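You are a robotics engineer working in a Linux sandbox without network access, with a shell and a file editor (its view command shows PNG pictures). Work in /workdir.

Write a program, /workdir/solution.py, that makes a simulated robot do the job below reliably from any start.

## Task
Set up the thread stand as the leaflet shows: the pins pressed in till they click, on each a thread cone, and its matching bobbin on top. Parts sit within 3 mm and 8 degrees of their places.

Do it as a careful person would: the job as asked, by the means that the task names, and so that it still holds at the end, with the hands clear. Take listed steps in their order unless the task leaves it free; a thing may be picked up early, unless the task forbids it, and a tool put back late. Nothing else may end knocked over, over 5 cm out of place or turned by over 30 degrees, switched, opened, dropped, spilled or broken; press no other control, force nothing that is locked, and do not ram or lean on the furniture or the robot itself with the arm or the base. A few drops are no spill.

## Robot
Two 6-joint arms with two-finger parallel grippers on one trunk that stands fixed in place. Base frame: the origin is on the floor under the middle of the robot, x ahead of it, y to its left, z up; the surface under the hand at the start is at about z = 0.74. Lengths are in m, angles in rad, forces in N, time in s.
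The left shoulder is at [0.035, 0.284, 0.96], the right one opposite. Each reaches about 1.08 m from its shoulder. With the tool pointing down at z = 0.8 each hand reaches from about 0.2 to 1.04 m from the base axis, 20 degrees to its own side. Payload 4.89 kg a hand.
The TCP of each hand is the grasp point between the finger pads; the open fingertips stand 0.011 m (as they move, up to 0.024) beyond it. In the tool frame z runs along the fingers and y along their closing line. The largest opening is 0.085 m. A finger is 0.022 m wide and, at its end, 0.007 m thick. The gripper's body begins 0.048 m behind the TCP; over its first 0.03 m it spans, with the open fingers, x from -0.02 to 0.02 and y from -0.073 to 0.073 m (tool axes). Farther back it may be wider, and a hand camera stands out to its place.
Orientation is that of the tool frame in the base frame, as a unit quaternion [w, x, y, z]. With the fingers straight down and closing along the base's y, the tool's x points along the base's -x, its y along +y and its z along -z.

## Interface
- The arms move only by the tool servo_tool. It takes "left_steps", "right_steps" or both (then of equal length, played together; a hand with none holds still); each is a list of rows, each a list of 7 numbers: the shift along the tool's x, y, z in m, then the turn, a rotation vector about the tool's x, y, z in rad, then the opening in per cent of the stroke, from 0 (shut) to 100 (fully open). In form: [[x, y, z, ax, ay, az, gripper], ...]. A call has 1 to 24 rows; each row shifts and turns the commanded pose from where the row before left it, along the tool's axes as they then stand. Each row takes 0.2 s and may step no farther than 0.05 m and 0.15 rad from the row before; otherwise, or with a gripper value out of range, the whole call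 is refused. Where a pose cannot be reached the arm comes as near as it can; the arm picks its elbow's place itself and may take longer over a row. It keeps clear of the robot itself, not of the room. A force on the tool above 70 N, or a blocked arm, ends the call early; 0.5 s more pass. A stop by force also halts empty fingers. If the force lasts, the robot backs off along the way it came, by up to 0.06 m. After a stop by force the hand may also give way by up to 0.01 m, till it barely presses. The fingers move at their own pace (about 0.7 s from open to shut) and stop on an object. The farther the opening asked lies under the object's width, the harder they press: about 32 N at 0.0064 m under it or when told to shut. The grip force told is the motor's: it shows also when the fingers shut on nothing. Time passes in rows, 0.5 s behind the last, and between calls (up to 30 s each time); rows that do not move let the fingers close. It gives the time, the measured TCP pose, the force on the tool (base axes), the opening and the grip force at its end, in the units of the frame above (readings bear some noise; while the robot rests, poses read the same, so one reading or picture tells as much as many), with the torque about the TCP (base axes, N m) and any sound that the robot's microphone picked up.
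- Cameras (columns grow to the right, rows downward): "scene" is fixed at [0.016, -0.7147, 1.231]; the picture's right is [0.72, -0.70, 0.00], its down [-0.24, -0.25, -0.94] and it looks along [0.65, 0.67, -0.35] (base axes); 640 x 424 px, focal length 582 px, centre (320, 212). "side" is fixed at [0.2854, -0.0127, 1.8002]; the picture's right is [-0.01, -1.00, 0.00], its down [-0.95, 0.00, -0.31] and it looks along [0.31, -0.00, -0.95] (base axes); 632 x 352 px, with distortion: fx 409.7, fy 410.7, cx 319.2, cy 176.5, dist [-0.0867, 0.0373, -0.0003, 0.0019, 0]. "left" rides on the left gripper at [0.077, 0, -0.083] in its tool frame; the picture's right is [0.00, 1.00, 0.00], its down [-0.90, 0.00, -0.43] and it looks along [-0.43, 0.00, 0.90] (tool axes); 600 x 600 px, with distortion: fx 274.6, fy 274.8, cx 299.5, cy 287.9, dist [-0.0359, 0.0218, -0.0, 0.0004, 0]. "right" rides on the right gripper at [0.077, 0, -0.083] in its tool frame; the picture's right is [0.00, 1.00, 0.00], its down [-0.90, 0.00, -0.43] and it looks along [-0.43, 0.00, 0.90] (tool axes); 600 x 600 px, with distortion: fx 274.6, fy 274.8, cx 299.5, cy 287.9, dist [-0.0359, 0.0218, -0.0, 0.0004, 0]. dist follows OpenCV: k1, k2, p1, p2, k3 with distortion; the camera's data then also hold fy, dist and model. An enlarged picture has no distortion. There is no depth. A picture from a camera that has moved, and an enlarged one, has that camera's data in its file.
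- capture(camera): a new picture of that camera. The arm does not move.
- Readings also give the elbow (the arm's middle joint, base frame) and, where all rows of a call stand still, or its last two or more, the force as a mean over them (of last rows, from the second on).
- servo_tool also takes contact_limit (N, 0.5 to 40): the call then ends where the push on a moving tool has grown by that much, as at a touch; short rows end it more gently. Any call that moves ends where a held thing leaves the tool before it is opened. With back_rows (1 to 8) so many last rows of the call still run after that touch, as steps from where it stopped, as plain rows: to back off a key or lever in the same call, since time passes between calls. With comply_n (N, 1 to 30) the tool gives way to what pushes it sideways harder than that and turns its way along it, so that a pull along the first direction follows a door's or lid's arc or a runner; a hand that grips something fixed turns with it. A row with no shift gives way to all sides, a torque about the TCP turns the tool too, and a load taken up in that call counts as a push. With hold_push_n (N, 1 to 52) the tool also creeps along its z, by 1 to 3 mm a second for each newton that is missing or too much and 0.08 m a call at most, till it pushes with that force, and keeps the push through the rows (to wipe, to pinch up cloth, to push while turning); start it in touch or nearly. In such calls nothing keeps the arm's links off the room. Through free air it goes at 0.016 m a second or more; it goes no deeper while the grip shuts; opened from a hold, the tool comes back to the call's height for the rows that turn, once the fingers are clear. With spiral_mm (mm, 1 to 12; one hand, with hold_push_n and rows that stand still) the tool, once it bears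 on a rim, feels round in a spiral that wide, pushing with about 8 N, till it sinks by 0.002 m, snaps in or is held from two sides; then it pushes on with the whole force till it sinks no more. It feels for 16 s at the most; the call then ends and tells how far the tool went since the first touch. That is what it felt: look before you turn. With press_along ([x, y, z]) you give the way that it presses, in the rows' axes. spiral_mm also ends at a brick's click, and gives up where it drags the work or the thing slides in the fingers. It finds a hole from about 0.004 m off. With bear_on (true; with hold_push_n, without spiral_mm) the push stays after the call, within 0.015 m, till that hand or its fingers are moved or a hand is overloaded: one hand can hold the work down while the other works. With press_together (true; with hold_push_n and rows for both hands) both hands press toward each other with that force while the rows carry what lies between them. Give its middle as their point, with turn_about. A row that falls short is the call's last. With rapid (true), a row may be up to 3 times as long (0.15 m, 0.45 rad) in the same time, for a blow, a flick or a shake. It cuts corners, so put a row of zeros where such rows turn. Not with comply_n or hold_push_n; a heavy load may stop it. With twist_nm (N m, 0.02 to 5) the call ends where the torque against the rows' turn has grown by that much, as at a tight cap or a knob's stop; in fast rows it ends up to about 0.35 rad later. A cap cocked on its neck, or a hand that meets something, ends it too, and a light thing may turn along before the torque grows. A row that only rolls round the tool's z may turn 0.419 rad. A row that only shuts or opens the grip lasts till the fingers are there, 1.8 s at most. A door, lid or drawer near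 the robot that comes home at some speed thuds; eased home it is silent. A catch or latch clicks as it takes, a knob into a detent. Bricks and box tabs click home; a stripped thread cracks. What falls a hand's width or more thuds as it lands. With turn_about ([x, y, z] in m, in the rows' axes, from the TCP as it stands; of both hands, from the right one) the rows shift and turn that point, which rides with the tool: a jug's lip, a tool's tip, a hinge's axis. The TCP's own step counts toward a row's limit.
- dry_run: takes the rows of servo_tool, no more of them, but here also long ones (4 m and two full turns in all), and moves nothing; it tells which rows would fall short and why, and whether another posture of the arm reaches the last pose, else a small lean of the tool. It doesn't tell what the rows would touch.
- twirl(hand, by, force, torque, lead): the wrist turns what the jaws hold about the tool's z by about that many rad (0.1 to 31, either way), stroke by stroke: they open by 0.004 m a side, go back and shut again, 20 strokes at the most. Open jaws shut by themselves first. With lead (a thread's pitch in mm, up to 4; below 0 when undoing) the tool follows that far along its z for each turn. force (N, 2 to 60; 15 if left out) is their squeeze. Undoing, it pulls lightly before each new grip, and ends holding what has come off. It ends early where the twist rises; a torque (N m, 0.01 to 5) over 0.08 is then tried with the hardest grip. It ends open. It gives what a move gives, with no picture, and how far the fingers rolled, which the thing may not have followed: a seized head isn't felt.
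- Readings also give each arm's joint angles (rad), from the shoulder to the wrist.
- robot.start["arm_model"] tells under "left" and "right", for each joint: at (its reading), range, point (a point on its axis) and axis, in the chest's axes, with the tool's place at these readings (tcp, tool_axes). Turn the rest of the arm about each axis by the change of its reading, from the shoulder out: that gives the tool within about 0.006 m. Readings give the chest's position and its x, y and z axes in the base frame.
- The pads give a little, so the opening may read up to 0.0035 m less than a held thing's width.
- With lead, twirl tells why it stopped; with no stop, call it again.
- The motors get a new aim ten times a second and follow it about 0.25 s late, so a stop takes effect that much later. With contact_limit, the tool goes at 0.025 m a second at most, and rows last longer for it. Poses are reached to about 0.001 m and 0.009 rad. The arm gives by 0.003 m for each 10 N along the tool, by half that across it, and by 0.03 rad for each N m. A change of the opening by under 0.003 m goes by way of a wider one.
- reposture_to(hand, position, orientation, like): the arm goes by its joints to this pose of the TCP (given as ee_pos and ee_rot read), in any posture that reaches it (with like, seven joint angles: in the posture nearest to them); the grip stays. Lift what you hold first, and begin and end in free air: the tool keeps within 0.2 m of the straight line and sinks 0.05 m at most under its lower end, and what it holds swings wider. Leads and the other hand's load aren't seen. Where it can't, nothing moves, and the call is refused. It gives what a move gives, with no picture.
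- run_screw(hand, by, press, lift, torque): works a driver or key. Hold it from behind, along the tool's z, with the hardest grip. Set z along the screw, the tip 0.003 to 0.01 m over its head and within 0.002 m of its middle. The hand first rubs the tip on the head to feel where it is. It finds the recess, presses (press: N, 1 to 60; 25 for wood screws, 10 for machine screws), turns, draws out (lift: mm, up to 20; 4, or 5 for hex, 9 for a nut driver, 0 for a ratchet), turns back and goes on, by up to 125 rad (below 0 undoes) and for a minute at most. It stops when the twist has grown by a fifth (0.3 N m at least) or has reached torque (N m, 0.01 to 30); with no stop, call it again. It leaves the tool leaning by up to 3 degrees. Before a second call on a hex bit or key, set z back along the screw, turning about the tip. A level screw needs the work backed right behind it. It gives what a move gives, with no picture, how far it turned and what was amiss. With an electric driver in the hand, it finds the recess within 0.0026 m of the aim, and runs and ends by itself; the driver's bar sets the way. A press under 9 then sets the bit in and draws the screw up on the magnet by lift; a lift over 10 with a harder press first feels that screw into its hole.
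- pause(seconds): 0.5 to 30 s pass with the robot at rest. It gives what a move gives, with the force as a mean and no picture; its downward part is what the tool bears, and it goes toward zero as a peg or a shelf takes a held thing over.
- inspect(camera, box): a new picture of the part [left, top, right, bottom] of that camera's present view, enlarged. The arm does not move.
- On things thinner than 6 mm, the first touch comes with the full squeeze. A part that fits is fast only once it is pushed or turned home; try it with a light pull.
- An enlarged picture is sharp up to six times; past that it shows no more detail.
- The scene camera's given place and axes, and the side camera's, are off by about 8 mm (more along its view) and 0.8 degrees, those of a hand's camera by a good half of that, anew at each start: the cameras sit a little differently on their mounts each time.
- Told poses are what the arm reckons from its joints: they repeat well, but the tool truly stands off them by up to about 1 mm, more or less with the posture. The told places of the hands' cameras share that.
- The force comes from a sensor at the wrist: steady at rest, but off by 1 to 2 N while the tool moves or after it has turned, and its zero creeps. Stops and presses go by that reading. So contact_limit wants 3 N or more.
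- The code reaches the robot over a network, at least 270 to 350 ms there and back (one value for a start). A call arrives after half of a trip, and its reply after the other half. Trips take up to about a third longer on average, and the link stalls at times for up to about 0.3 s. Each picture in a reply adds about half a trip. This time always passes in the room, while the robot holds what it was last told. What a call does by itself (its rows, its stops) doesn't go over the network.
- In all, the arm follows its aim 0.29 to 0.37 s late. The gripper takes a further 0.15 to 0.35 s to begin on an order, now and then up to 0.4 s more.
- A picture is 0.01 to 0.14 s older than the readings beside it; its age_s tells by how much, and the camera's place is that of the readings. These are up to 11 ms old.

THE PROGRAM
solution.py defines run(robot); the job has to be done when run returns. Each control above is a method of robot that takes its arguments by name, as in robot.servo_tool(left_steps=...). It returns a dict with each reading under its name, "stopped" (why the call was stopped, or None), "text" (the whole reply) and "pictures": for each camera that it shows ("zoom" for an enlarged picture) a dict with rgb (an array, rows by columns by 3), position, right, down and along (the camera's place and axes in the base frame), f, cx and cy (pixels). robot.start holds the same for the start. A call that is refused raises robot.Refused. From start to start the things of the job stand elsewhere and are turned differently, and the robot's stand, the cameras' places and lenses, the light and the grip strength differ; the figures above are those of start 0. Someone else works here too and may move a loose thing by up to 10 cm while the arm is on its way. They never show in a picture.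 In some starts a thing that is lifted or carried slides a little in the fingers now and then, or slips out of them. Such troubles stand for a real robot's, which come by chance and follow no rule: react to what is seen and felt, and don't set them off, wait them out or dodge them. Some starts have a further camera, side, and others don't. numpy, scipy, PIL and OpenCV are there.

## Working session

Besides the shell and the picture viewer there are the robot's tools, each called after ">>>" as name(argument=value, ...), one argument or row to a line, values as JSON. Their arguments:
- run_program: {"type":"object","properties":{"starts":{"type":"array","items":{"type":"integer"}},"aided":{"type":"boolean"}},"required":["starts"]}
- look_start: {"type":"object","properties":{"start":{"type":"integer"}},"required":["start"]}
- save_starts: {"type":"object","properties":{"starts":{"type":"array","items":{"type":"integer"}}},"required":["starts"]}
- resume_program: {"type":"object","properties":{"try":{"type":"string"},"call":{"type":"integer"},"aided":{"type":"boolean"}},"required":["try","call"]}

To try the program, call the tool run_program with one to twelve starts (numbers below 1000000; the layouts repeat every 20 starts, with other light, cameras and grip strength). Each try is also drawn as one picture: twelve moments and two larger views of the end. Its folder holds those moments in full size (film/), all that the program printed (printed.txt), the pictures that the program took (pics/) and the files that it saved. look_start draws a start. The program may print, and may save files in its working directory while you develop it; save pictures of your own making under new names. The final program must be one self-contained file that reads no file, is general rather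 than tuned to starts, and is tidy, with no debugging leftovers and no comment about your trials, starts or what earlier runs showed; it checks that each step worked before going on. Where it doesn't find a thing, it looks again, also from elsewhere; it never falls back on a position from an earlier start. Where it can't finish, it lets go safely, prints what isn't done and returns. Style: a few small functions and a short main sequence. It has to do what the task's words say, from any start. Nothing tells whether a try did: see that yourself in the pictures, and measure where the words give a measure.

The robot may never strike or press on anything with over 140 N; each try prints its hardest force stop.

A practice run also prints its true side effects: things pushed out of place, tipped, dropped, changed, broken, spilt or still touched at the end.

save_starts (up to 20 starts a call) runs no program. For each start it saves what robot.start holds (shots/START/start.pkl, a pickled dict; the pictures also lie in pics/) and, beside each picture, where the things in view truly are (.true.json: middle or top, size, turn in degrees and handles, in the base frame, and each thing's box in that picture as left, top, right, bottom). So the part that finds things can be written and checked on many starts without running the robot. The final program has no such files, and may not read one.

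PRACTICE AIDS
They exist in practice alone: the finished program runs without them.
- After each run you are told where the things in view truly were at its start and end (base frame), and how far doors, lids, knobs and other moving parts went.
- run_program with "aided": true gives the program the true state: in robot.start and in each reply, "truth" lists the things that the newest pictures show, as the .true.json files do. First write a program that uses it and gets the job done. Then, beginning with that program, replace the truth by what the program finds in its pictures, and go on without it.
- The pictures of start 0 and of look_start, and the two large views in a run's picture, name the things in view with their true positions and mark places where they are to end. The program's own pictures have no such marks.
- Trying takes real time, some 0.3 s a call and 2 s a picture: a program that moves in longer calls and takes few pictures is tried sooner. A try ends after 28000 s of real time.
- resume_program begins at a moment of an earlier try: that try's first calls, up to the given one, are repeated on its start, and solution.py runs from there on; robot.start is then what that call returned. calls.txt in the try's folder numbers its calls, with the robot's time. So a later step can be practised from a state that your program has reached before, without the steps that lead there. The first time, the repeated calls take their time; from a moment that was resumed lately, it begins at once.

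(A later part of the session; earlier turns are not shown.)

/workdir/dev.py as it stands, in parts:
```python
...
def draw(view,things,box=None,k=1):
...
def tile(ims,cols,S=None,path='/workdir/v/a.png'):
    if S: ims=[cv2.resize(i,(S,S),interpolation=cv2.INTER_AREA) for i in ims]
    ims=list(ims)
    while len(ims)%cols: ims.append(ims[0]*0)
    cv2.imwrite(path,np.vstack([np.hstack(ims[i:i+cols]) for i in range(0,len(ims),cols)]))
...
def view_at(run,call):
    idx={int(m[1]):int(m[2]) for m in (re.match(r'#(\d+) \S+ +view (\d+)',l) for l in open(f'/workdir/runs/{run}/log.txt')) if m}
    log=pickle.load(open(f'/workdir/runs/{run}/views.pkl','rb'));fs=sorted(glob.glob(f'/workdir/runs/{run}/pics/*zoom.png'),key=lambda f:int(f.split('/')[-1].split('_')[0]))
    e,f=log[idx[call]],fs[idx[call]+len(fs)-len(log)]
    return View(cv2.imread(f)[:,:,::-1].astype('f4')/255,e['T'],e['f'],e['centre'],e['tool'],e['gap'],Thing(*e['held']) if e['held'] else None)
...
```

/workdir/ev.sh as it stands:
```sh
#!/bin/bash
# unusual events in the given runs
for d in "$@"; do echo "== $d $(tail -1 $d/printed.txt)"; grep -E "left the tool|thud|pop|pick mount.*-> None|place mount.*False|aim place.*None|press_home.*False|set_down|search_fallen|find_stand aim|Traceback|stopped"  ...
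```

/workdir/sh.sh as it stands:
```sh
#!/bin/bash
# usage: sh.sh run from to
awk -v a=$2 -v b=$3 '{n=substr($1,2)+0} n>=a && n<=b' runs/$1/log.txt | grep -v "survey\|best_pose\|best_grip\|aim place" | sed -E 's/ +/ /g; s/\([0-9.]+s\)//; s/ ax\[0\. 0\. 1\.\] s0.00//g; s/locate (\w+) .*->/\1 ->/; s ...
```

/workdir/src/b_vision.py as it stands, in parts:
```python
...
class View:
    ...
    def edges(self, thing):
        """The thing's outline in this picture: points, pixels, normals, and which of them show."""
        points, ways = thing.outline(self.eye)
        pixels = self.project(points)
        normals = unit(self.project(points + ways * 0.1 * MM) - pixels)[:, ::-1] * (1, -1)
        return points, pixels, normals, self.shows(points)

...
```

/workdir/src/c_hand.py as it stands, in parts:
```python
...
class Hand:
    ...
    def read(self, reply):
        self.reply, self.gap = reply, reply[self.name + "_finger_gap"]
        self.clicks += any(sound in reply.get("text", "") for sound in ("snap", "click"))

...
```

>>> run_program(
  starts=[9,10,15,16,17,18,19,21,22,23,24,25],
  aided=true,
)

```text
start 9: the program ran to its end; ended at 707 s after 318 calls; force stops 0; side effects: none; picture: runs/012_start9/film.png
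truly, at the start (base frame, m): red thread cone middle [0.516, 0.284, 0.771], turned 150.0 degrees; large red bobbin middle [0.559, -0.31, 0.749], turned 177.0 degrees; orange thread cone middle [0.461, 0.016, 0.771], turned 88.0 degrees; large orange bobbin middle [0.459, 0.082, 0.749], turned -47.0 degrees; yellow thread cone middle [0.785, 0.295, 0.771], turned -66.0 degrees; large yellow bobbin middle [0.562, -0.245, 0.749], turned -89.0 degrees; green thread cone middle [0.615, 0.133, 0.771], turned 65.0 degrees; large green bobbin middle [0.715, -0.403, 0.749], turned 135.0 degrees; blue thread cone middle [0.786, 0.173, 0.771], turned 6.0 degrees; large blue bobbin middle [0.441, -0.114, 0.748], turned -156.0 degrees; purple thread cone middle [0.663, 0.325, 0.771], turned -165.0 degrees; large purple bobbin middle [0.516, -0.362, 0.749], turned 141.0 degrees; spool pin middle [0.688, -0.217, 0.798], turned -90.0 degrees; spool pin middle [0.688, -0.265, 0.798], turned -90.0 degrees; spool pin middle [0.688, -0.313, 0.798], turned -90.0 degrees; spool pin middle [0.736, -0.217, 0.798], turned -90.0 degrees
truly, at the end (base frame, m): red thread cone middle [0.671, 0.044, 0.824], turned 151.0 degrees; large red bobbin middle [0.671, 0.044, 0.858], turned -167.0 degrees; orange thread cone middle [0.67, -0.031, 0.824], turned 88.0 degrees; large orange bobbin middle [0.671, -0.031, 0.858], turned -46.0 degrees; yellow thread cone middle [0.671, -0.104, 0.824], turned -97.0 degrees; large yellow bobbin middle [0.671, -0.104, 0.858], turned -90.0 degrees; green thread cone middle [0.604, 0.043, 0.802], turned 82.0 degrees; large green bobbin middle [0.603, 0.043, 0.836], turned 150.0 degrees; blue thread cone middle [0.603, -0.031, 0.802], turned -9.0 degrees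; large blue bobbin middle [0.603, -0.031, 0.836], turned 144.0 degrees; purple thread cone middle [0.603, -0.105, 0.802], turned 180.0 degrees; large purple bobbin middle [0.603, -0.105, 0.836], turned 157.0 degrees; spool pin middle [0.671, 0.043, 0.824], turned -105.0 degrees; spool pin middle [0.671, -0.105, 0.824], turned -105.0 degrees; spool pin middle [0.603, -0.031, 0.802], turned -77.0 degrees; spool pin middle [0.671, -0.031, 0.824], turned -105.0 degrees
The thread stand is set up.
t [318, 706.4] cpu 79

start 10: the program ran to its end; ended at 712 s after 326 calls; force stops 0; side effects: none; picture: runs/012_start10/film.png
truly, at the start (base frame, m): red thread cone middle [0.569, 0.332, 0.771], turned -137.0 degrees; large red bobbin middle [0.856, -0.314, 0.749], turned -65.0 degrees; orange thread cone middle [0.675, 0.21, 0.771], turned 14.0 degrees; large orange bobbin middle [0.886, -0.035, 0.749], turned 165.0 degrees; yellow thread cone middle [0.574, 0.189, 0.771], turned 87.0 degrees; large yellow bobbin middle [0.585, -0.152, 0.749], turned 169.0 degrees; green thread cone middle [0.75, 0.338, 0.771], turned -29.0 degrees; large green bobbin middle [0.714, -0.207, 0.749], turned 8.0 degrees; blue thread cone middle [0.833, 0.35, 0.771], turned 108.0 degrees; large blue bobbin middle [0.546, 0.05, 0.749], turned -103.0 degrees; purple thread cone middle [0.849, 0.129, 0.771], turned 2.0 degrees; large purple bobbin middle [0.67, -0.156, 0.749], turned -43.0 degrees; spool pin middle [0.788, -0.167, 0.798], turned -90.0 degrees; spool pin middle [0.788, -0.215, 0.798], turned -90.0 degrees; spool pin middle [0.788, -0.263, 0.798], turned -90.0 degrees; spool pin middle [0.836, -0.167, 0.798], turned -90.0 degrees
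truly, at the end (base frame, m): red thread cone middle [0.772, 0.094, 0.824], turned -167.0 degrees; large red bobbin middle [0.772, 0.094, 0.858], turned -50.0 degrees; orange thread cone middle [0.772, 0.02, 0.824], turned -3.0 degrees; large orange bobbin middle [0.772, 0.02, 0.858], turned 150.0 degrees; yellow thread cone middle [0.77, -0.054, 0.824], turned 73.0 degrees; large yellow bobbin middle [0.771, -0.054, 0.858], turned 169.0 degrees; green thread cone middle [0.704, 0.095, 0.802], turned -58.0 degrees; large green bobbin middle [0.704, 0.095, 0.836], turned 9.0 degrees; blue thread cone middle [0.704, 0.021, 0.802], turned 83.0 degrees; large blue bobbin middle [0.704, 0.022, 0.836], turned -148.0 degrees; purple thread cone middle [0.703, -0.052, 0.802], turned -12.0 degrees; large purple bobbin middle [0.703, -0.053, 0.836], turned -26.0 degrees; spool pin middle [0.772, 0.094, 0.824], turned -45.0 degrees; spool pin middle [0.771, -0.054, 0.824], turned -106.0 degrees; spool pin middle [0.704, 0.021, 0.802], turned -90.0 degrees; spool pin middle [0.771, 0.02, 0.824], turned -90.0 degrees
The thread stand is set up.
t [326, 711.4] cpu 82

start 15: the program ran to its end; ended at 1287 s after 367 calls; force stops 0; side effects: none; picture: runs/012_start15/film.png
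truly, at the start (base frame, m): red thread cone middle [0.719, 0.205, 0.771], turned -67.0 degrees; large red bobbin middle [0.887, -0.494, 0.749], turned 151.0 degrees; orange thread cone middle [0.606, -0.094, 0.771], turned -120.0 degrees; large orange bobbin middle [0.737, -0.393, 0.749], turned -85.0 degrees; yellow thread cone middle [0.875, -0.035, 0.771], turned 177.0 degrees; large yellow bobbin middle [0.603, -0.246, 0.749], turned 35.0 degrees; green thread cone middle [0.783, 0.222, 0.771], turned -180.0 degrees; large green bobbin middle [0.77, -0.5, 0.749], turned -102.0 degrees; blue thread cone middle [0.685, 0.118, 0.771], turned -94.0 degrees; large blue bobbin middle [0.546, -0.172, 0.749], turned 63.0 degrees; purple thread cone middle [0.809, 0.098, 0.771], turned 13.0 degrees; large purple bobbin middle [0.817, -0.479, 0.749], turned -10.0 degrees; spool pin middle [0.788, -0.317, 0.798], turned -90.0 degrees; spool pin middle [0.788, -0.365, 0.798], turned -90.0 degrees; spool pin middle [0.788, -0.413, 0.798], turned -90.0 degrees; spool pin middle [0.836, -0.317, 0.798], turned -90.0 degrees
truly, at the end (base frame, m): red thread cone middle [0.719, 0.205, 0.771], turned -67.0 degrees; large red bobbin middle [0.887, -0.494, 0.749], turned 151.0 degrees; orange thread cone middle [0.606, -0.094, 0.771], turned -120.0 degrees; large orange bobbin middle [0.737, -0.393, 0.749], turned -85.0 degrees; yellow thread cone middle [0.875, -0.035, 0.771], turned 177.0 degrees; large yellow bobbin middle [0.603, -0.246, 0.749], turned 35.0 degrees; green thread cone middle [0.783, 0.222, 0.771], turned -180.0 degrees; large green bobbin middle [0.77, -0.5, 0.749], turned -102.0 degrees; blue thread cone middle [0.685, 0.118, 0.771], turned -94.0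 degrees; large blue bobbin middle [0.546, -0.172, 0.749], turned 63.0 degrees; purple thread cone middle [0.809, 0.098, 0.771], turned 13.0 degrees; large purple bobbin middle [0.817, -0.479, 0.749], turned -10.0 degrees; spool pin middle [0.771, -0.056, 0.825], turned -75.0 degrees; spool pin middle [0.771, -0.204, 0.824], turned -75.0 degrees; spool pin middle [0.603, -0.423, 0.749], turned -142.0 degrees; spool pin middle [0.771, -0.13, 0.824], turned -45.0 degrees
Stopped: the pin for the blue place could not be mounted. Not done: blue pin, purple pin, red cone, orange cone, yellow cone, green cone, blue cone, purple cone, red bobbin, orange bobbin, yellow bobbin, green bobbin, blue bobbin, purple bobbin
t [367, 1286.6] cpu 608

start 16: the program ran to its end; ended at 675 s after 318 calls; force stops 0; side effects: none; picture: runs/012_start16/film.png
truly, at the start (base frame, m): red thread cone middle [0.44, -0.07, 0.77], turned 78.0 degrees; large red bobbin middle [0.792, -0.342, 0.749], turned -2.0 degrees; orange thread cone middle [0.76, -0.132, 0.771], turned 26.0 degrees; large orange bobbin middle [0.626, -0.374, 0.749], turned 10.0 degrees; yellow thread cone middle [0.789, 0.227, 0.771], turned 15.0 degrees; large yellow bobbin middle [0.491, -0.181, 0.749], turned 1.0 degrees; green thread cone middle [0.531, 0.295, 0.771], turned 12.0 degrees; large green bobbin middle [0.478, -0.234, 0.749], turned 130.0 degrees; blue thread cone middle [0.473, 0.098, 0.771], turned 61.0 degrees; large blue bobbin middle [0.551, -0.301, 0.749], turned -177.0 degrees; purple thread cone middle [0.794, 0.146, 0.771], turned -85.0 degrees; large purple bobbin middle [0.489, -0.323, 0.749], turned -118.0 degrees; spool pin middle [0.688, -0.217, 0.798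], turned -90.0 degrees; spool pin middle [0.688, -0.265, 0.798], turned -90.0 degrees; spool pin middle [0.688, -0.313, 0.798], turned -90.0 degrees; spool pin middle [0.736, -0.217, 0.798], turned -90.0 degrees
truly, at the end (base frame, m): red thread cone middle [0.67, 0.044, 0.824], turned 77.0 degrees; large red bobbin middle [0.67, 0.044, 0.858], turned 14.0 degrees; orange thread cone middle [0.671, -0.031, 0.824], turned 42.0 degrees; large orange bobbin middle [0.671, -0.03, 0.858], turned 24.0 degrees; yellow thread cone middle [0.671, -0.104, 0.824], turned -16.0 degrees; large yellow bobbin middle [0.671, -0.104, 0.858], turned 0.0 degrees; green thread cone middle [0.603, 0.044, 0.802], turned -18.0 degrees; large green bobbin middle [0.603, 0.044, 0.836], turned 129.0 degrees; blue thread cone middle [0.603, -0.03, 0.802], turned 62.0 degrees; large blue bobbin middle [0.603, -0.03, 0.836], turned -163.0 degrees; purple thread cone middle [0.603, -0.104, 0.802], turned -99.0 degrees; large purple bobbin middle [0.603, -0.104, 0.836], turned -102.0 degrees; spool pin middle [0.671, 0.044, 0.824], turned -105.0 degrees; spool pin middle [0.671, -0.104, 0.824], turned -104.0 degrees; spool pin middle [0.603, -0.03, 0.802], turned -89.0 degrees; spool pin middle [0.671, -0.03, 0.824], turned -103.0 degrees
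The thread stand is set up.
t [318, 675.2] cpu 80

start 17: the program ran to its end; ended at 702 s after 320 calls; force stops 0; side effects: none; picture: runs/012_start17/film.png
truly, at the start (base frame, m): red thread cone middle [0.855, 0.374, 0.771], turned 62.0 degrees; large red bobbin middle [0.559, -0.061, 0.749], turned -26.0 degrees; orange thread cone middle [0.555, 0.077, 0.771], turned -177.0 degrees; large orange bobbin middle [0.552, -0.115, 0.749], turned 29.0 degrees; yellow thread cone middle [0.724, 0.393, 0.771], turned -64.0 degrees; large yellow bobbin middle [0.546, -0.005, 0.749], turned 38.0 degrees; green thread cone middle [0.605, 0.292, 0.771], turned 138.0 degrees; large green bobbin middle [0.63, -0.154, 0.749], turned 33.0 degrees; blue thread cone middle [0.577, 0.138, 0.771], turned 93.0 degrees; large blue bobbin middle [0.544, -0.204, 0.749], turned 30.0 degrees; purple thread cone middle [0.801, 0.072, 0.771], turned -131.0 degrees; large purple bobbin middle [0.685, -0.312, 0.748], turned -161.0 degrees; spool pin middle [0.738, -0.117, 0.798], turned -90.0 degrees; spool pin middle [0.738, -0.165, 0.798], turned -90.0 degrees; spool pin middle [0.738, -0.213, 0.798], turned -90.0 degrees; spool pin middle [0.786, -0.117, 0.798], turned -90.0 degrees
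truly, at the end (base frame, m): red thread cone middle [0.722, 0.144, 0.824], turned 38.0 degrees; large red bobbin middle [0.723, 0.144, 0.858], turned -26.0 degrees; orange thread cone middle [0.721, 0.07, 0.824], turned -173.0 degrees; large orange bobbin middle [0.722, 0.07, 0.858], turned 29.0 degrees; yellow thread cone middle [0.72, -0.004, 0.824], turned -79.0 degrees; large yellow bobbin middle [0.721, -0.004, 0.858], turned 19.0 degrees; green thread cone middle [0.653, 0.143, 0.802], turned 138.0 degrees; large green bobbin middle [0.653, 0.144, 0.836], turned 48.0 degrees; blue thread cone middle [0.653, 0.07, 0.802], turned 93.0 degrees; large blue bobbin middle [0.653, 0.07, 0.836], turned 30.0 degrees; purple thread cone middle [0.653, -0.004, 0.802], turned -131.0 degrees; large purple bobbin middle [0.654, -0.004, 0.836], turned -145.0 degrees; spool pin middle [0.722, 0.144, 0.825], turned -30.0 degrees; spool pin middle [0.721, -0.004, 0.824], turned -90.0 degrees; spool pin middle [0.653, 0.07, 0.802], turned -90.0 degrees; spool pin middle [0.721, 0.07, 0.824], turned -105.0 degrees
The thread stand is set up.
t [320, 701.8] cpu 79

start 18: the program ran to its end; ended at 1892 s after 390 calls; force stops 0; side effects: none; picture: runs/012_start18/film.png
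truly, at the start (base frame, m): red thread cone middle [0.727, 0.269, 0.771], turned -138.0 degrees; large red bobbin middle [0.542, -0.422, 0.749], turned 124.0 degrees; orange thread cone middle [0.49, 0.142, 0.77], turned 50.0 degrees; large orange bobbin middle [0.823, -0.159, 0.749], turned 84.0 degrees; yellow thread cone middle [0.564, -0.132, 0.771], turned -151.0 degrees; large yellow bobbin middle [0.663, -0.354, 0.749], turned 46.0 degrees; green thread cone middle [0.825, -0.029, 0.771], turned 129.0 degrees; large green bobbin middle [0.831, -0.199, 0.749], turned -176.0 degrees; blue thread cone middle [0.797, 0.268, 0.771], turned 81.0 degrees; large blue bobbin middle [0.524, -0.359, 0.749], turned -68.0 degrees; purple thread cone middle [0.702, 0.195, 0.771], turned -116.0 degrees; large purple bobbin middle [0.74, -0.415, 0.749], turned -32.0 degrees; spool pin middle [0.738, -0.267, 0.798], turned -90.0 degrees; spool pin middle [0.738, -0.315, 0.798], turned -90.0 degrees; spool pin middle [0.738, -0.363, 0.798], turned -90.0 degrees; spool pin middle [0.786, -0.267, 0.798], turned -90.0 degrees
truly, at the end (base frame, m): red thread cone middle [0.727, 0.269, 0.771], turned -138.0 degrees; large red bobbin middle [0.542, -0.422, 0.749], turned 124.0 degrees; orange thread cone middle [0.49, 0.142, 0.77], turned 50.0 degrees; large orange bobbin middle [0.823, -0.159, 0.749], turned 84.0 degrees; yellow thread cone middle [0.564, -0.132, 0.771], turned -151.0 degrees; large yellow bobbin middle [0.663, -0.354, 0.749], turned 46.0 degrees; green thread cone middle [0.825, -0.029, 0.771], turned 129.0 degrees; large green bobbin middle [0.831, -0.199, 0.749], turned -176.0 degrees; blue thread cone middle [0.797, 0.268, 0.771], turned 81.0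 degrees; large blue bobbin middle [0.524, -0.359, 0.749], turned -68.0 degrees; purple thread cone middle [0.702, 0.195, 0.771], turned -116.0 degrees; large purple bobbin middle [0.74, -0.415, 0.749], turned -32.0 degrees; spool pin middle [0.716, -0.097, 0.793], turned -160.0 degrees; spool pin middle [0.738, -0.315, 0.798], turned -90.0 degrees; spool pin middle [0.738, -0.363, 0.798], turned -90.0 degrees; spool pin middle [0.786, -0.267, 0.798], turned -90.0 degrees
Stopped: the pin for the red place could not be mounted. Not done: red pin, orange pin, yellow pin, green pin, blue pin, purple pin, red cone, orange cone, yellow cone, green cone, blue cone, purple cone, red bobbin, orange bobbin, yellow bobbin, green bobbin, blue bobbin, purple bobbin
t [390, 1891.5] cpu 1140

start 19: the program ran to its end; ended at 723 s after 326 calls; force stops 0; side effects: none; picture: runs/012_start19/film.png
truly, at the start (base frame, m): red thread cone middle [0.758, 0.405, 0.771], turned 104.0 degrees; large red bobbin middle [0.816, 0.031, 0.749], turned -151.0 degrees; orange thread cone middle [0.503, 0.346, 0.771], turned 158.0 degrees; large orange bobbin middle [0.742, -0.281, 0.749], turned 172.0 degrees; yellow thread cone middle [0.506, 0.252, 0.771], turned -131.0 degrees; large yellow bobbin middle [0.541, 0.081, 0.749], turned -42.0 degrees; green thread cone middle [0.633, 0.352, 0.771], turned 16.0 degrees; large green bobbin middle [0.838, -0.067, 0.749], turned 86.0 degrees; blue thread cone middle [0.835, 0.166, 0.771], turned -97.0 degrees; large blue bobbin middle [0.532, -0.283, 0.749], turned -90.0 degrees; purple thread cone middle [0.788, 0.3, 0.771], turned 142.0 degrees; large purple bobbin middle [0.52, -0.241, 0.749], turned -70.0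 degrees; spool pin middle [0.738, -0.117, 0.798], turned -90.0 degrees; spool pin middle [0.738, -0.165, 0.798], turned -90.0 degrees; spool pin middle [0.738, -0.213, 0.798], turned -90.0 degrees; spool pin middle [0.786, -0.117, 0.798], turned -90.0 degrees
truly, at the end (base frame, m): red thread cone middle [0.719, 0.144, 0.824], turned 74.0 degrees; large red bobbin middle [0.72, 0.144, 0.858], turned -151.0 degrees; orange thread cone middle [0.721, 0.071, 0.824], turned 128.0 degrees; large orange bobbin middle [0.721, 0.071, 0.858], turned -173.0 degrees; yellow thread cone middle [0.721, -0.003, 0.824], turned -145.0 degrees; large yellow bobbin middle [0.721, -0.003, 0.858], turned -43.0 degrees; green thread cone middle [0.652, 0.144, 0.802], turned -14.0 degrees; large green bobbin middle [0.653, 0.144, 0.836], turned 102.0 degrees; blue thread cone middle [0.653, 0.071, 0.802], turned -111.0 degrees; large blue bobbin middle [0.653, 0.07, 0.836], turned -59.0 degrees; purple thread cone middle [0.652, -0.003, 0.802], turned 112.0 degrees; large purple bobbin middle [0.652, -0.003, 0.836], turned -56.0 degrees; spool pin middle [0.72, 0.144, 0.825], turned -30.0 degrees; spool pin middle [0.721, -0.004, 0.824], turned -104.0 degrees; spool pin middle [0.652, 0.07, 0.802], turned -90.0 degrees; spool pin middle [0.72, 0.07, 0.824], turned -90.0 degrees
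The thread stand is set up.
t [326, 722.8] cpu 79

start 21: the program ran to its end; ended at 675 s after 318 calls; force stops 0; side effects: none; picture: runs/012_start21/film.png
truly, at the start (base frame, m): red thread cone middle [0.792, 0.34, 0.771], turned -54.0 degrees; large red bobbin middle [0.772, -0.105, 0.749], turned -10.0 degrees; orange thread cone middle [0.782, 0.246, 0.771], turned 76.0 degrees; large orange bobbin middle [0.503, 0.0, 0.749], turned 138.0 degrees; yellow thread cone middle [0.653, 0.351, 0.771], turned 158.0 degrees; large yellow bobbin middle [0.716, -0.319, 0.749], turned 142.0 degrees; green thread cone middle [0.551, 0.349, 0.771], turned -164.0 degrees; large green bobbin middle [0.543, -0.237, 0.749], turned 69.0 degrees; blue thread cone middle [0.481, 0.227, 0.771], turned 33.0 degrees; large blue bobbin middle [0.478, -0.302, 0.749], turned -126.0 degrees; purple thread cone middle [0.483, 0.06, 0.771], turned -101.0 degrees; large purple bobbin middle [0.532, -0.337, 0.749], turned -75.0 degrees; spool pin middle [0.688, -0.167, 0.798], turned -90.0 degrees; spool pin middle [0.688, -0.215, 0.798], turned -90.0 degrees; spool pin middle [0.688, -0.263, 0.798], turned -90.0 degrees; spool pin middle [0.736, -0.167, 0.798], turned -90.0 degrees
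truly, at the end (base frame, m): red thread cone middle [0.671, 0.095, 0.824], turned -84.0 degrees; large red bobbin middle [0.671, 0.094, 0.858], turned -10.0 degrees; orange thread cone middle [0.67, 0.02, 0.824], turned 62.0 degrees; large orange bobbin middle [0.67, 0.021, 0.858], turned 138.0 degrees; yellow thread cone middle [0.67, -0.053, 0.824], turned 128.0 degrees; large yellow bobbin middle [0.67, -0.054, 0.858], turned 98.0 degrees; green thread cone middle [0.603, 0.094, 0.802], turned 167.0 degrees; large green bobbin middle [0.603, 0.094, 0.836], turned 69.0 degrees; blue thread cone middle [0.602, 0.02, 0.802], turned 18.0 degrees; large blue bobbin middle [0.603, 0.02, 0.836], turned -126.0 degrees; purple thread cone middle [0.602, -0.053, 0.802], turned -99.0 degrees; large purple bobbin middle [0.603, -0.054, 0.836], turned -74.0 degrees; spool pin middle [0.67, 0.094, 0.824], turned -90.0 degrees; spool pin middle [0.67, -0.054, 0.824], turned -104.0 degrees; spool pin middle [0.602, 0.02, 0.802], turned -90.0 degrees; spool pin middle [0.67, 0.02, 0.824], turned -104.0 degrees
The thread stand is set up.
t [318, 675.1] cpu 78

start 22: the program ran to its end; ended at 687 s after 322 calls; force stops 0; side effects: none; picture: runs/012_start22/film.png
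truly, at the start (base frame, m): red thread cone middle [0.698, 0.311, 0.771], turned -133.0 degrees; large red bobbin middle [0.749, -0.449, 0.746], turned -151.0 degrees; orange thread cone middle [0.48, 0.051, 0.771], turned -86.0 degrees; large orange bobbin middle [0.572, -0.285, 0.749], turned -53.0 degrees; yellow thread cone middle [0.501, 0.117, 0.771], turned 124.0 degrees; large yellow bobbin middle [0.57, -0.398, 0.749], turned -141.0 degrees; green thread cone middle [0.776, -0.028, 0.771], turned 177.0 degrees; large green bobbin middle [0.513, -0.332, 0.749], turned 142.0 degrees; blue thread cone middle [0.448, 0.239, 0.771], turned -149.0 degrees; large blue bobbin middle [0.763, 0.024, 0.749], turned 101.0 degrees; purple thread cone middle [0.66, 0.167, 0.771], turned -131.0 degrees; large purple bobbin middle [0.445, -0.265, 0.748], turned 81.0 degrees; spool pin middle [0.688, -0.217, 0.798], turned -90.0 degrees; spool pin middle [0.688, -0.265, 0.798], turned -90.0 degrees; spool pin middle [0.688, -0.313, 0.798], turned -90.0 degrees; spool pin middle [0.736, -0.217, 0.798], turned -90.0 degrees
truly, at the end (base frame, m): red thread cone middle [0.672, 0.045, 0.824], turned -163.0 degrees; large red bobbin middle [0.671, 0.045, 0.858], turned -136.0 degrees; orange thread cone middle [0.671, -0.03, 0.824], turned -86.0 degrees; large orange bobbin middle [0.671, -0.03, 0.858], turned -38.0 degrees; yellow thread cone middle [0.671, -0.102, 0.824], turned 126.0 degrees; large yellow bobbin middle [0.671, -0.103, 0.858], turned -126.0 degrees; green thread cone middle [0.603, 0.045, 0.802], turned 173.0 degrees; large green bobbin middle [0.604, 0.045, 0.836], turned 158.0 degrees; blue thread cone middle [0.603, -0.03, 0.802], turned -164.0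 degrees; large blue bobbin middle [0.603, -0.03, 0.836], turned 101.0 degrees; purple thread cone middle [0.603, -0.104, 0.802], turned -144.0 degrees; large purple bobbin middle [0.603, -0.104, 0.836], turned 126.0 degrees; spool pin middle [0.671, 0.045, 0.824], turned -90.0 degrees; spool pin middle [0.671, -0.103, 0.824], turned -90.0 degrees; spool pin middle [0.603, -0.029, 0.802], turned -73.0 degrees; spool pin middle [0.671, -0.03, 0.824], turned -90.0 degrees
The thread stand is set up.
t [322, 686.6] cpu 79

start 23: the program ran to its end; ended at 541 s after 169 calls; force stops 0; side effects: none; picture: runs/012_start23/film.png
truly, at the start (base frame, m): red thread cone middle [0.664, 0.248, 0.771], turned 13.0 degrees; large red bobbin middle [0.533, -0.148, 0.749], turned 21.0 degrees; orange thread cone middle [0.774, -0.016, 0.771], turned -142.0 degrees; large orange bobbin middle [0.487, -0.183, 0.749], turned -29.0 degrees; yellow thread cone middle [0.561, 0.262, 0.771], turned 22.0 degrees; large yellow bobbin middle [0.742, -0.109, 0.749], turned 115.0 degrees; green thread cone middle [0.466, 0.076, 0.771], turned -23.0 degrees; large green bobbin middle [0.49, -0.259, 0.749], turned -90.0 degrees; blue thread cone middle [0.451, 0.173, 0.771], turned -64.0 degrees; large blue bobbin middle [0.53, -0.355, 0.749], turned -17.0 degrees; purple thread cone middle [0.679, 0.14, 0.771], turned 141.0 degrees; large purple bobbin middle [0.465, -0.333, 0.749], turned -53.0 degrees; spool pin middle [0.688, -0.217, 0.798], turned -90.0 degrees; spool pin middle [0.688, -0.265, 0.798], turned -90.0 degrees; spool pin middle [0.688, -0.313, 0.798], turned -90.0 degrees; spool pin middle [0.736, -0.217, 0.798], turned -90.0 degrees
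truly, at the end (base frame, m): red thread cone middle [0.664, 0.248, 0.771], turned 13.0 degrees; large red bobbin middle [0.533, -0.148, 0.749], turned 21.0 degrees; orange thread cone middle [0.774, -0.016, 0.771], turned -142.0 degrees; large orange bobbin middle [0.487, -0.183, 0.749], turned -29.0 degrees; yellow thread cone middle [0.561, 0.262, 0.771], turned 22.0 degrees; large yellow bobbin middle [0.742, -0.109, 0.749], turned 115.0 degrees; green thread cone middle [0.466, 0.076, 0.771], turned -23.0 degrees; large green bobbin middle [0.49, -0.259, 0.749], turned -90.0 degrees; blue thread cone middle [0.451, 0.173, 0.771], turned -64.0 degrees; large blue bobbin middle [0.53, -0.355, 0.749], turned -17.0 degrees; purple thread cone middle [0.679, 0.14, 0.771], turned 141.0 degrees; large purple bobbin middle [0.465, -0.333, 0.749], turned -53.0 degrees; spool pin middle [0.672, 0.044, 0.825], turned -106.0 degrees; spool pin middle [0.671, -0.104, 0.824], turned -92.0 degrees; spool pin middle [0.605, 0.045, 0.803], turned -76.0 degrees; spool pin middle [0.672, -0.029, 0.825], turned -91.0 degrees
Stopped: no white pin was found within reach. Not done: purple pin, red cone, orange cone, yellow cone, green cone, blue cone, purple cone, red bobbin, orange bobbin, yellow bobbin, green bobbin, blue bobbin, purple bobbin
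t [169, 540.8] cpu 237

start 24: the program ran to its end; ended at 681 s after 318 calls; force stops 0; side effects: none; picture: runs/012_start24/film.png
truly, at the start (base frame, m): red thread cone middle [0.617, 0.252, 0.771], turned -86.0 degrees; large red bobbin middle [0.549, -0.073, 0.749], turned 147.0 degrees; orange thread cone middle [0.723, 0.189, 0.771], turned 23.0 degrees; large orange bobbin middle [0.886, -0.023, 0.749], turned 13.0 degrees; yellow thread cone middle [0.56, 0.328, 0.771], turned 160.0 degrees; large yellow bobbin middle [0.605, -0.136, 0.749], turned 2.0 degrees; green thread cone middle [0.873, 0.263, 0.771], turned -85.0 degrees; large green bobbin middle [0.648, -0.239, 0.749], turned 100.0 degrees; blue thread cone middle [0.839, 0.349, 0.771], turned 132.0 degrees; large blue bobbin middle [0.637, -0.001, 0.749], turned 29.0 degrees; purple thread cone middle [0.57, 0.014, 0.771], turned -85.0 degrees; large purple bobbin middle [0.625, 0.127, 0.749], turned 174.0 degrees; spool pin middle [0.788, -0.167, 0.798], turned -90.0 degrees; spool pin middle [0.788, -0.215, 0.798], turned -90.0 degrees; spool pin middle [0.788, -0.263, 0.798], turned -90.0 degrees; spool pin middle [0.836, -0.167, 0.798], turned -90.0 degrees
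truly, at the end (base frame, m): red thread cone middle [0.771, 0.094, 0.824], turned -116.0 degrees; large red bobbin middle [0.771, 0.094, 0.858], turned 163.0 degrees; orange thread cone middle [0.772, 0.019, 0.824], turned 8.0 degrees; large orange bobbin middle [0.772, 0.019, 0.858], turned 28.0 degrees; yellow thread cone middle [0.771, -0.054, 0.824], turned 127.0 degrees; large yellow bobbin middle [0.771, -0.054, 0.858], turned 1.0 degrees; green thread cone middle [0.705, 0.094, 0.802], turned -97.0 degrees; large green bobbin middle [0.705, 0.094, 0.836], turned 115.0 degrees; blue thread cone middle [0.704, 0.021, 0.802], turned 102.0 degrees; large blue bobbin middle [0.704, 0.02, 0.836], turned 43.0 degrees; purple thread cone middle [0.704, -0.054, 0.802], turned -85.0 degrees; large purple bobbin middle [0.705, -0.054, 0.836], turned 174.0 degrees; spool pin middle [0.772, 0.094, 0.824], turned -45.0 degrees; spool pin middle [0.771, -0.054, 0.824], turned -105.0 degrees; spool pin middle [0.704, 0.02, 0.802], turned -90.0 degrees; spool pin middle [0.771, 0.02, 0.824], turned -104.0 degrees
The thread stand is set up.
t [318, 681.2] cpu 81

start 25: the program ran to its end; ended at 696 s after 318 calls; force stops 0; side effects: none; picture: runs/012_start25/film.png
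truly, at the start (base frame, m): red thread cone middle [0.686, 0.402, 0.771], turned -95.0 degrees; large red bobbin middle [0.762, -0.003, 0.749], turned -127.0 degrees; orange thread cone middle [0.773, 0.384, 0.771], turned -26.0 degrees; large orange bobbin middle [0.47, 0.182, 0.749], turned -27.0 degrees; yellow thread cone middle [0.513, 0.251, 0.771], turned -64.0 degrees; large yellow bobbin middle [0.441, -0.037, 0.748], turned -81.0 degrees; green thread cone middle [0.592, 0.246, 0.771], turned -17.0 degrees; large green bobbin middle [0.482, -0.115, 0.749], turned -145.0 degrees; blue thread cone middle [0.748, 0.075, 0.771], turned 87.0 degrees; large blue bobbin middle [0.509, 0.007, 0.749], turned 79.0 degrees; purple thread cone middle [0.523, 0.07, 0.771], turned 37.0 degrees; large purple bobbin middle [0.479, -0.192, 0.749], turned 99.0 degrees; spool pin middle [0.688, -0.117, 0.798], turned -90.0 degrees; spool pin middle [0.688, -0.165, 0.798], turned -90.0 degrees; spool pin middle [0.688, -0.213, 0.798], turned -90.0 degrees; spool pin middle [0.736, -0.117, 0.798], turned -90.0 degrees
truly, at the end (base frame, m): red thread cone middle [0.67, 0.144, 0.824], turned -126.0 degrees; large red bobbin middle [0.671, 0.145, 0.858], turned -127.0 degrees; orange thread cone middle [0.671, 0.071, 0.824], turned -53.0 degrees; large orange bobbin middle [0.671, 0.071, 0.858], turned -42.0 degrees; yellow thread cone middle [0.67, -0.003, 0.824], turned -79.0 degrees; large yellow bobbin middle [0.67, -0.004, 0.858], turned -81.0 degrees; green thread cone middle [0.603, 0.145, 0.802], turned -32.0 degrees; large green bobbin middle [0.604, 0.145, 0.836], turned -146.0 degrees; blue thread cone middle [0.603, 0.07, 0.802], turned 103.0 degrees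; large blue bobbin middle [0.604, 0.071, 0.836], turned 78.0 degrees; purple thread cone middle [0.603, -0.003, 0.802], turned 36.0 degrees; large purple bobbin middle [0.603, -0.003, 0.836], turned 99.0 degrees; spool pin middle [0.671, 0.144, 0.824], turned -90.0 degrees; spool pin middle [0.671, -0.004, 0.824], turned -90.0 degrees; spool pin middle [0.603, 0.07, 0.802], turned -75.0 degrees; spool pin middle [0.671, 0.07, 0.824], turned -90.0 degrees
The thread stand is set up.
t [318, 695.8] cpu 83
```

```bash
cd /workdir; N=4 ./ev.sh runs/012*; for s in 15 18 23; do echo "--- $s"; n=$(grep -E "left the tool|thud" runs/012_start$s/log.txt | head -1 | sed -E 's/#([0-9]+).*/\1/'); ./sh.sh 012_start$s $((n-1)) $((n+9)) 170 | grep -v "pick ->\|place ->"; done
```

```text
== runs/012_start10 t [326, 711.4] cpu 82
#308 t=675 pick mount bobbin/purple@[ 670.3 -155.6 742.9]  s0.83 bobbin/purple@[704.4 -52.6 830. ]  s0.00 -> None 
== runs/012_start15 t [367, 1286.6] cpu 608
#111 t=260 servo r 18 [ 701.2 -129.2 990.4] F [-1.3, 0.2, 0.6] gap 0.0 32.4 heard: thud | stopped in row 16 (right hand): the held thing left the tool; 
#112 t=261 place mount right pin blue -> False 
#114 t=264 set_down mount right -> None 
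#116 t=266 search_fallen hunt pin/white@[ 703.6 -130.8 753. ]  s0.00 [ 0.7 -0.13 0.74] 0.15 -> pin/white@[ 643.7 -180.1 752.5]  s1.07 
== runs/012_start16 t [318, 675.2] cpu 80
== runs/012_start17 t [320, 701.8] cpu 79
#112 t=261 aim place right pin blue -> None 
== runs/012_start18 t [390, 1891.5] cpu 1140
#47 t=132 servo r 17 [724.5 -37.5 991.5] F [-0.2, -0.8, -0.1] gap 0.0 31.0 heard: thud | stopped in row 13 (right hand): the held thing left the tool; 
#48 t=134 place mount right pin red -> False 
#50 t=137 set_down mount right -> None 
#52 t=140 search_fallen hunt pin/white@[720.4 -5.9 775. ]  s0.00 [ 0.72 -0.04 0.74] 0.15 -> pin/white@[ 731.7 -183.7 796.5]  s1.12 
== runs/012_start19 t [326, 722.8] cpu 79
#261 t=586 pick mount bobbin/yellow@[540.7 81.1 742.9]  s0.76 bobbin/yellow@[720.4 -2.4 852. ]  s0.00 -> None 
== runs/012_start21 t [318, 675.1] cpu 78
== runs/012_start22 t [322, 686.6] cpu 79
== runs/012_start23 t [169, 540.8] cpu 237
#48 t=132 aim place right pin red -> None 
#97 t=232 servo r 19 [645.6 -52.4 988.8] F [1.4, -2.8, -0.7] gap 0.0 23.7 heard: thud | stopped in row 13 (right hand): the held thing left the tool; 
#98 t=233 place mount right pin green -> False 
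#100 t=236 set_down mount right -> None 
== runs/012_start24 t [318, 681.2] cpu 81
== runs/012_start25 t [318, 695.8] cpu 83
== runs/012_start9 t [318, 706.4] cpu 79
--- 15
#110 r 1 [ 788.1 -412.7 839.4] F [-0.3, -0.8, 0.4] gap 6.0 39.3 
#110 TRUE spool pin [0.788, -0.412, 0.799] tilt 0 [0.749, 0.848]
#111 r 18 [ 701.2 -129.2 990.4] F [-1.3, 0.2, 0.6] gap 0.0 32.4 heard: thud | stopped in row 16 (right hand): the held thing left the tool; the commanded pose is now the 
#111 TRUE spool pin [0.599, -0.159, 0.749] tilt 94 [0.737, 0.761]
#112 r 1 [ 702.1 -129.8 987.5] F [0.2, -0.5, -0.1] gap 0.0 32.8 
#113 r 1 [ 702.1 -129.9 987.4] F [0.0, -0.5, -0.1] gap 14.0 0.0 
#114 r 2 [ 702.1 -129.9 987.4] F [-0.1, -0.6, 0.2] gap 14.0 0.1 
#114 set_down mount right -> None 
#115 r 7 [ 741.8 -130.7 1016.6] F [-0.5, 0.1, -0.1] gap 14.0 0.2 
#116 search_fallen hunt pin/white@[ 703.6 -130.8 753. ] [ 0.7 -0.13 0.74] 0.15 -> pin/white@[ 643.7 -180.1 752.5] ax[-0.909 0.411 -0.07 ] s1.07 
#117 r 9 [ 637.5 -158.1 929.2] F [-0.3, -0.1, -0.2] gap 14.0 0.0 
#118 view 33 right hunt T[ 638.5 -159.1 929.4][-0.007 0.003 0.007]
#118 search_fallen hunt pin/white@[ 643.7 -180.1 752.5] ax[-0.909 0.411 -0.07 ] s1.07 [ 0.6 -0.16 0.75] 0.03 -> pin/white@[ 644.2 -180.1 752.5] ax[-0.909 0.411 -0.07 ] s1
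#118 hunt -> pin/white@[ 645.1 -179.6 751.2] ax[-0.918 0.393 -0.042] s0.96 
#118 note pin/white@[ 645.1 -179.6 751.2] ax[-0.918 0.393 -0.042] s0.96
#118 choose mount (right left) pin/white@[ 703.6 -130.8 753. ] -> (pin/white@[ 645.1 -179.6 751.2] ax[-0.918 0.393 -0.042] s0.96 pin/white@[ 554.7 -373.9 752.5] ax[ 0.665
#119 r 10 [ 597.7 -160.3 925.7] F [0.0, -0.3, -0.9] gap 20.0 0.1 
#120 view 34 right pick T[ 598.4 -161.4 926.1][-0.423 -0.109 0.257]
--- 18
#46 r 1 [ 738.4 -266.9 839.7] F [-0.4, -0.4, 0.0] gap 5.6 40.1 
#47 r 17 [724.5 -37.5 991.5] F [-0.2, -0.8, -0.1] gap 0.0 31.0 heard: thud | stopped in row 13 (right hand): the held thing left the tool; the commanded pose is now the m
#48 r 1 [724.5 -40.1 991.9] F [-0.4, 0.4, 0.3] gap 0.0 31.0 
#49 r 1 [724.5 -40.1 991.9] F [-0.4, 0.3, -0.1] gap 14.0 0.1 
#50 r 2 [724.5 -40.1 991.9] F [-0.1, 0.2, -0.2] gap 14.0 0.0 
#50 set_down mount right -> None 
#51 r 10 [ 764.5 -39.8 1020.4] F [0.8, 1.2, 0.0] gap 14.0 0.1 
#52 search_fallen hunt pin/white@[720.4 -5.9 775. ] [ 0.72 -0.04 0.74] 0.15 -> pin/white@[ 731.7 -183.7 796.5] ax[-0.086 0.994 -0.07 ] s1.12 
#53 r 8 [ 768.9 -133.5 972.3] F [0.9, 1.3, 0.2] gap 14.0 0.0 
#54 view 21 right hunt T[ 767.5 -133.8 972.7][ 0.004 -0.004 0. ]
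#54 search_fallen hunt pin/white@[ 731.7 -183.7 796.5] ax[-0.086 0.994 -0.07 ] s1.12 [ 0.73 -0.13 0.79] 0.03 -> pin/white@[ 732.2 -181.2 796.5] ax[-0.086 0.994 -0.07 ] s1
#54 hunt -> pin/white@[ 731.5 -181.1 796. ] ax[-0.073 0.996 -0.06 ] s0.91 
#54 note pin/white@[ 731.5 -181.1 796. ] ax[-0.073 0.996 -0.06 ] s0.91
#54 choose mount (right left) pin/white@[720.4 -5.9 775. ] -> (pin/white@[ 731.5 -181.1 796. ] ax[-0.073 0.996 -0.06 ] s0.91 pin/white@[720.4 -5.9 775. ]) 
#55 r 24 [ 728.9 -123.9 919.9] F [-0.1, 2.5, -0.4] gap 19.9 0.0 
#56 view 22 right pick T[ 727.3 -124.5 920.1][1.644 1.127 0.006]
--- 23
#96 r 1 [ 736.3 -264.9 839.5] F [0.9, -0.9, 0.5] gap 5.6 27.0 
#97 r 19 [645.6 -52.4 988.8] F [1.4, -2.8, -0.7] gap 0.0 23.7 heard: thud | stopped in row 13 (right hand): the held thing left the tool; the commanded pose is now the me
#98 r 1 [644.7 -51.4 990.2] F [0.2, 0.1, 0.8] gap 0.0 22.7 
#99 r 1 [644.6 -51.4 990.3] F [0.5, 0.8, 0.6] gap 14.0 0.0 
#100 r 2 [644.6 -51.4 990.3] F [0.2, 0.7, 0.9] gap 14.0 0.1 
#100 set_down mount right -> None 
#101 r 11 [ 684.3 -51.6 1021.3] F [0.8, -0.2, 0.5] gap 14.0 0.0 
#102 search_fallen hunt pin/white@[601.8 44.6 753. ] [ 0.64 -0.05 0.74] 0.15 -> pin/white@[ 705.1 -189.7 752.5] ax[-0.975 0.21 -0.07 ] s0.95 
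#103 r 9 [ 697.3 -180. 928.9] F [1.0, 0.2, 0.4] gap 14.0 0.0 
#104 view 31 right hunt T[ 696.3 -179.2 929.2][ 0.002 0.001 -0.002]
#104 search_fallen hunt pin/white@[ 705.1 -189.7 752.5] ax[-0.975 0.21 -0.07 ] s0.95 [ 0.66 -0.18 0.75] 0.03 -> pin/white@[ 705.2 -185.8 752.5] ax[-0.988 0.141 -0.07 ] s0
#104 hunt -> pin/white@[ 705.2 -187.4 751.3] ax[-0.985 0.168 -0.042] s0.95 
#104 note pin/white@[ 705.2 -187.4 751.3] ax[-0.985 0.168 -0.042] s0.95
#104 choose mount (right left) pin/white@[601.8 44.6 753. ] -> (pin/white@[ 705.2 -187.4 751.3] ax[-0.985 0.168 -0.042] s0.95 pin/white@[ 579.4 -220.4 752.5] ax[ 0.129 -0
#105 r 9 [ 655.9 -180.9 926.1] F [1.2, 0.2, -0.3] gap 20.0 0.1 
#106 view 32 right pick T[ 654.9 -180.4 926.7][-0.191 -0.103 0.267]
```

```bash
cd /workdir && sed -i 's/grep -v "survey\\|/grep -v "search_fallen\\|survey\\|/; s/s\/(pick|place) mount/s\/(pick|place|choose) mount/' sh.sh; ./sh.sh 012_start15 120 146 150; echo; ./sh.sh 012_start18 56 66 150;  ./sh.sh 012_start23 106 108 150
```

```text
#120 view 34 right pick T[ 598.4 -161.4 926.1][-0.423 -0.109 0.257]
#120 pick -> pin/white@[ 645.1 -179.6 752. ] ax[-0.916 0.396 -0.064] s0.91 
#121 r 9 [ 597.2 -160.4 799.8] F [-0.5, -0.4, -0.6] gap 20.0 0.0 
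#122 view 35 right pick T[ 598.2 -161.6 800.1][-0.424 -0.135 0.266]
#122 pick -> pin/white@[ 645.2 -179.7 752.4] ax[-0.916 0.396 -0.071] s0.90 
#123 r 2 [ 597.4 -160.6 800.8] F [-0.3, -0.4, -0.6] gap 20.0 0.1 
#124 r 2 cl4 [ 597.4 -160.4 772.4] F [0.1, 0.4, -0.1] gap 20.0 0.0 
#125 r 1 [ 597.3 -160.4 772.6] F [-0.3, 0.5, 0.4] gap 4.7 38.2 
#125 TRUE spool pin [0.601, -0.155, 0.749] tilt 94 [0.735, 0.763]
#125 pick -> right 
#126 r 24 [ 587.3 -352.6 929.9] F [-2.2, -1.2, 3.2] gap 4.7 37.4 
#126 TRUE spool pin [0.586, -0.352, 0.905] tilt 94 [0.891, 0.919]
#127 r 12 [ 584.1 -413.2 807.7] F [-2.4, -1.3, 4.2] gap 4.7 37.5 
#127 TRUE spool pin [0.583, -0.412, 0.783] tilt 94 [0.769, 0.797]
#128 r 2 cl4 [ 584.7 -413.1 773.5] F [0.4, 0.0, 0.9] gap 4.7 37.2 stopped in row 2 (right hand): TOUCH
#128 TRUE spool pin [0.584, -0.412, 0.749] tilt 94 [0.735, 0.763]
#129 r 1 [ 584.6 -413.1 773.5] F [-0.3, 0.3, 0.2] gap 18.7 0.0 
#130 r 5 [ 584.1 -413.7 924.7] F [-0.2, 0.0, -0.5] gap 18.7 0.0 
#130 set_down mount right T[ 585.1 -414.3 772.6][ 2.3 -0.141 0. ] -> None 
#131 r 24 [ 624.1 -414.4 1019.8] F [1.8, 1.9, -4.4] gap 18.7 0.1 
#132 r 2 [ 624. -414.4 1019.7] F [2.0, 1.7, -4.3] gap 18.7 0.0 
#134 r 8 [ 623.3 -411.9 928.5] F [2.0, 2.0, -3.5] gap 18.7 0.1 
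#135 view 37 right hunt T[ 624.1 -413.3 928.8][ 0. -0. -0.006]
#135 hunt -> pin/white@[ 551.8 -376.9 751.5] ax[ 0.667 -0.742 -0.061] s0.93 
#135 note pin/white@[ 551.8 -376.9 751.5] ax[ 0.667 -0.742 -0.061] s0.93
#135 choose -> (pin/white@[ 551.8 -376.9 751.5] ax[ 0.667 -0.742 -0.061] s0.93 pin/white@[ 703.6 -130.8 753. ]) 
#136 r 18 [ 589.2 -418.4 919.9] F [3.4, 3.5, -4.4] gap 20.0 0.0 
#137 view 38 right pick T[ 590. -419.6 920. ][-0.837 1.134 -0. ]
#137 pick -> pin/white@[ 552. -376.7 752. ] ax[ 0.666 -0.742 -0.072] s0.88 
#138 r 9 [ 589. -417.1 794.4] F [3.6, 3.3, -4.9] gap 20.0 0.0 
#139 view 39 right pick T[ 589.9 -418.1 794.6][-0.839 1.143 -0.003]
#139 pick -> pin/white@[ 551.4 -376.1 751.2] ax[ 0.667 -0.743 -0.05 ] s0.93 
#140 r 2 [ 588.4 -417.5 793.5] F [3.6, 3.4, -4.9] gap 20.0 0.1 
#141 r 2 cl4 [ 588.1 -417. 763.4] F [-0.4, 0.1, 1.1] gap 20.0 0.1 
#142 r 1 [ 588.2 -417. 763.5] F [0.2, 0.0, 0.4] gap 6.0 38.8 
#142 pick -> right 
#143 r 24 [ 688.1 -129.9 919.3] F [-2.2, -2.8, 0.6] gap 6.0 38.9 
#143 TRUE spool pin [0.703, -0.13, 0.914] tilt 1 [0.864, 0.963]
#144 r 3 [ 688.3 -129.9 845.4] F [-1.8, -2.8, 1.1] gap 6.0 39.1 
#144 TRUE spool pin [0.703, -0.13, 0.84] tilt 1 [0.79, 0.89]
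#145 view 40 right aim T[ 689.3 -131.1 845.8][-0. -0.498 0.002]
#145 see_load -> pin/white@[ 704.5 -131. 789.9] ax[ 0.002 -0.001 1. ] s0.49 
#145 see_load -> pin/white@[ 703.9 -131.1 790.4] ax[-0.006 0.002 1. ] s0.49 
#146 r 2 [ 687. -130.1 845.6] F [-1.9, -2.5, 0.6] gap 6.0 38.8 
#146 TRUE spool pin [0.771, -0.056, 0.825] tilt 0 [0.775, 0.874]
#146 TRUE spool pin [0.702, -0.13, 0.84] tilt 1 [0.79, 0.89]

#56 view 22 right pick T[ 727.3 -124.5 920.1][1.644 1.127 0.006]
#56 pick -> pin/white@[ 731.1 -181.3 796.2] ax[-0.07 0.995 -0.068] s0.82 
#57 r 8 [ 729.1 -124.6 838.2] F [0.2, 2.1, -0.1] gap 19.9 0.0 
#58 view 23 right pick T[ 727.5 -125.4 838. ][ 1.638 1.136 -0.001]
#58 pick -> pin/white@[ 731.1 -181.6 795.8] ax[-0.07 0.996 -0.053] s0.95 
#59 r 2 [ 728.5 -124.1 838.8] F [0.3, 2.1, -0.4] gap 19.9 0.1 
#60 r 2 cl4 [ 728.7 -124.2 809. ] F [0.2, -0.5, 0.2] gap 19.9 0.1 
#61 r 1 [ 728.6 -124.2 809.1] F [0.1, -0.2, 0.3] gap 5.9 39.9 
#61 pick -> right 
#62 r 24 [707.9 -12.6 927.1] F [-0.1, -3.1, -0.6] gap 5.9 40.2 
#62 TRUE spool pin [0.722, -0.004, 0.92] tilt 1 [0.871, 0.97]
#63 r 3 [707.9 -12.5 867.8] F [-0.9, -3.0, -0.4] gap 5.9 39.9 
#63 TRUE spool pin [0.722, -0.004, 0.861] tilt 1 [0.812, 0.911]
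#64 view 24 right aim T[706.8 -13.2 868. ][ 0.526 -0.497 -0.005]
#64 see_load -> pin/white@[720.4 -5.9 812.5] ax[-0.001 0.006 1. ] s0.42 
#64 see_load -> pin/white@[720.6 -5.9 812.6] ax[-0.021 0.007 1. ] s0.44 
#65 r 2 [708.2 -13.7 867.9] F [-0.8, -2.7, -0.6] gap 5.9 39.3 
#65 TRUE spool pin [0.723, -0.005, 0.862] tilt 0 [0.812, 0.911]
#66 view 25 right aim T[706.9 -14.3 868. ][ 0.522 -0.507 0.003]
#66 see_load -> pin/white@[720.8 -6.3 812.6] ax[-0.007 -0.005 1. ] s0.41 
#66 see_load -> pin/white@[721. -6.3 812.8] ax[-0.028 -0.007 1. ] s0.43 
#106 view 32 right pick T[ 654.9 -180.4 926.7][-0.191 -0.103 0.267]
#106 pick -> pin/white@[ 705.3 -187.5 752. ] ax[-0.984 0.167 -0.06 ] s0.90 
#107 r 9 [ 657. -182.5 799.3] F [1.1, -0.5, 1.1] gap 20.0 0.2 
#108 view 33 right pick T[ 656. -181.7 800. ][-0.191 -0.132 0.265]
#108 pick -> pin/white@[ 704.8 -187.5 752.7] ax[-0.984 0.168 -0.064] s0.95 
```

```bash
cd /workdir && cat > t30.py <<'EOF'
exec(open('dev.py').read())
ims=[]
for r,n in (('012_start15',145),('012_start18',64),('012_start15',139),('012_start23',104)):
    v=view_at(r,n)
    ims.append(draw(replace(v,held=None),[v.held] if v.held else []))
    if v.held: s=replace(v,held=None).edges(v.held)[3];print(s.sum(),len(s))
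tile(ims,2)
EOF
python t30.py; ./sh.sh 012_start23 108 112 150 | tail -n +3;  grep -n "choose\|Traceb" runs/012_start23/log.txt | tail -3 | cut -c1-50
```

```text
66 167
60 168
#109 r 14 [ 656.5 -179.8 799.7] F [0.2, -0.6, 0.0] gap 20.0 0.1 
#110 r 2 cl4 [ 656.7 -179.7 783.2] F [0.8, 0.4, 1.1] gap 20.0 0.1 stopped in row 1 (right hand): TOUCH
#110 pick -> None 
#110 choose -> (pin/white@[ 704.8 -187.5 752.7] ax[-0.984 0.168 -0.064] s0.95 pin/white@[ 579.4 -220.4 752.5] ax[ 0.129 -0.989 -0.07 ] s0.95) 
#111 r 9 [ 655.7 -179.8 924.8] F [1.3, 0.5, -0.1] gap 20.0 0.1 
#112 view 34 right pick T[ 654.7 -179.2 925.2][-0.164 -0.137 0.002]
#112 pick -> pin/white@[ 705.2 -187.4 752.1] ax[-0.984 0.166 -0.059] s0.84 
249:#123 t=328 choose mount  (right left) pin/whit
274:#136 t=381 choose mount  (right left) pin/whit
322:#152 t=444 choose mount  (right left) pin/whit
```

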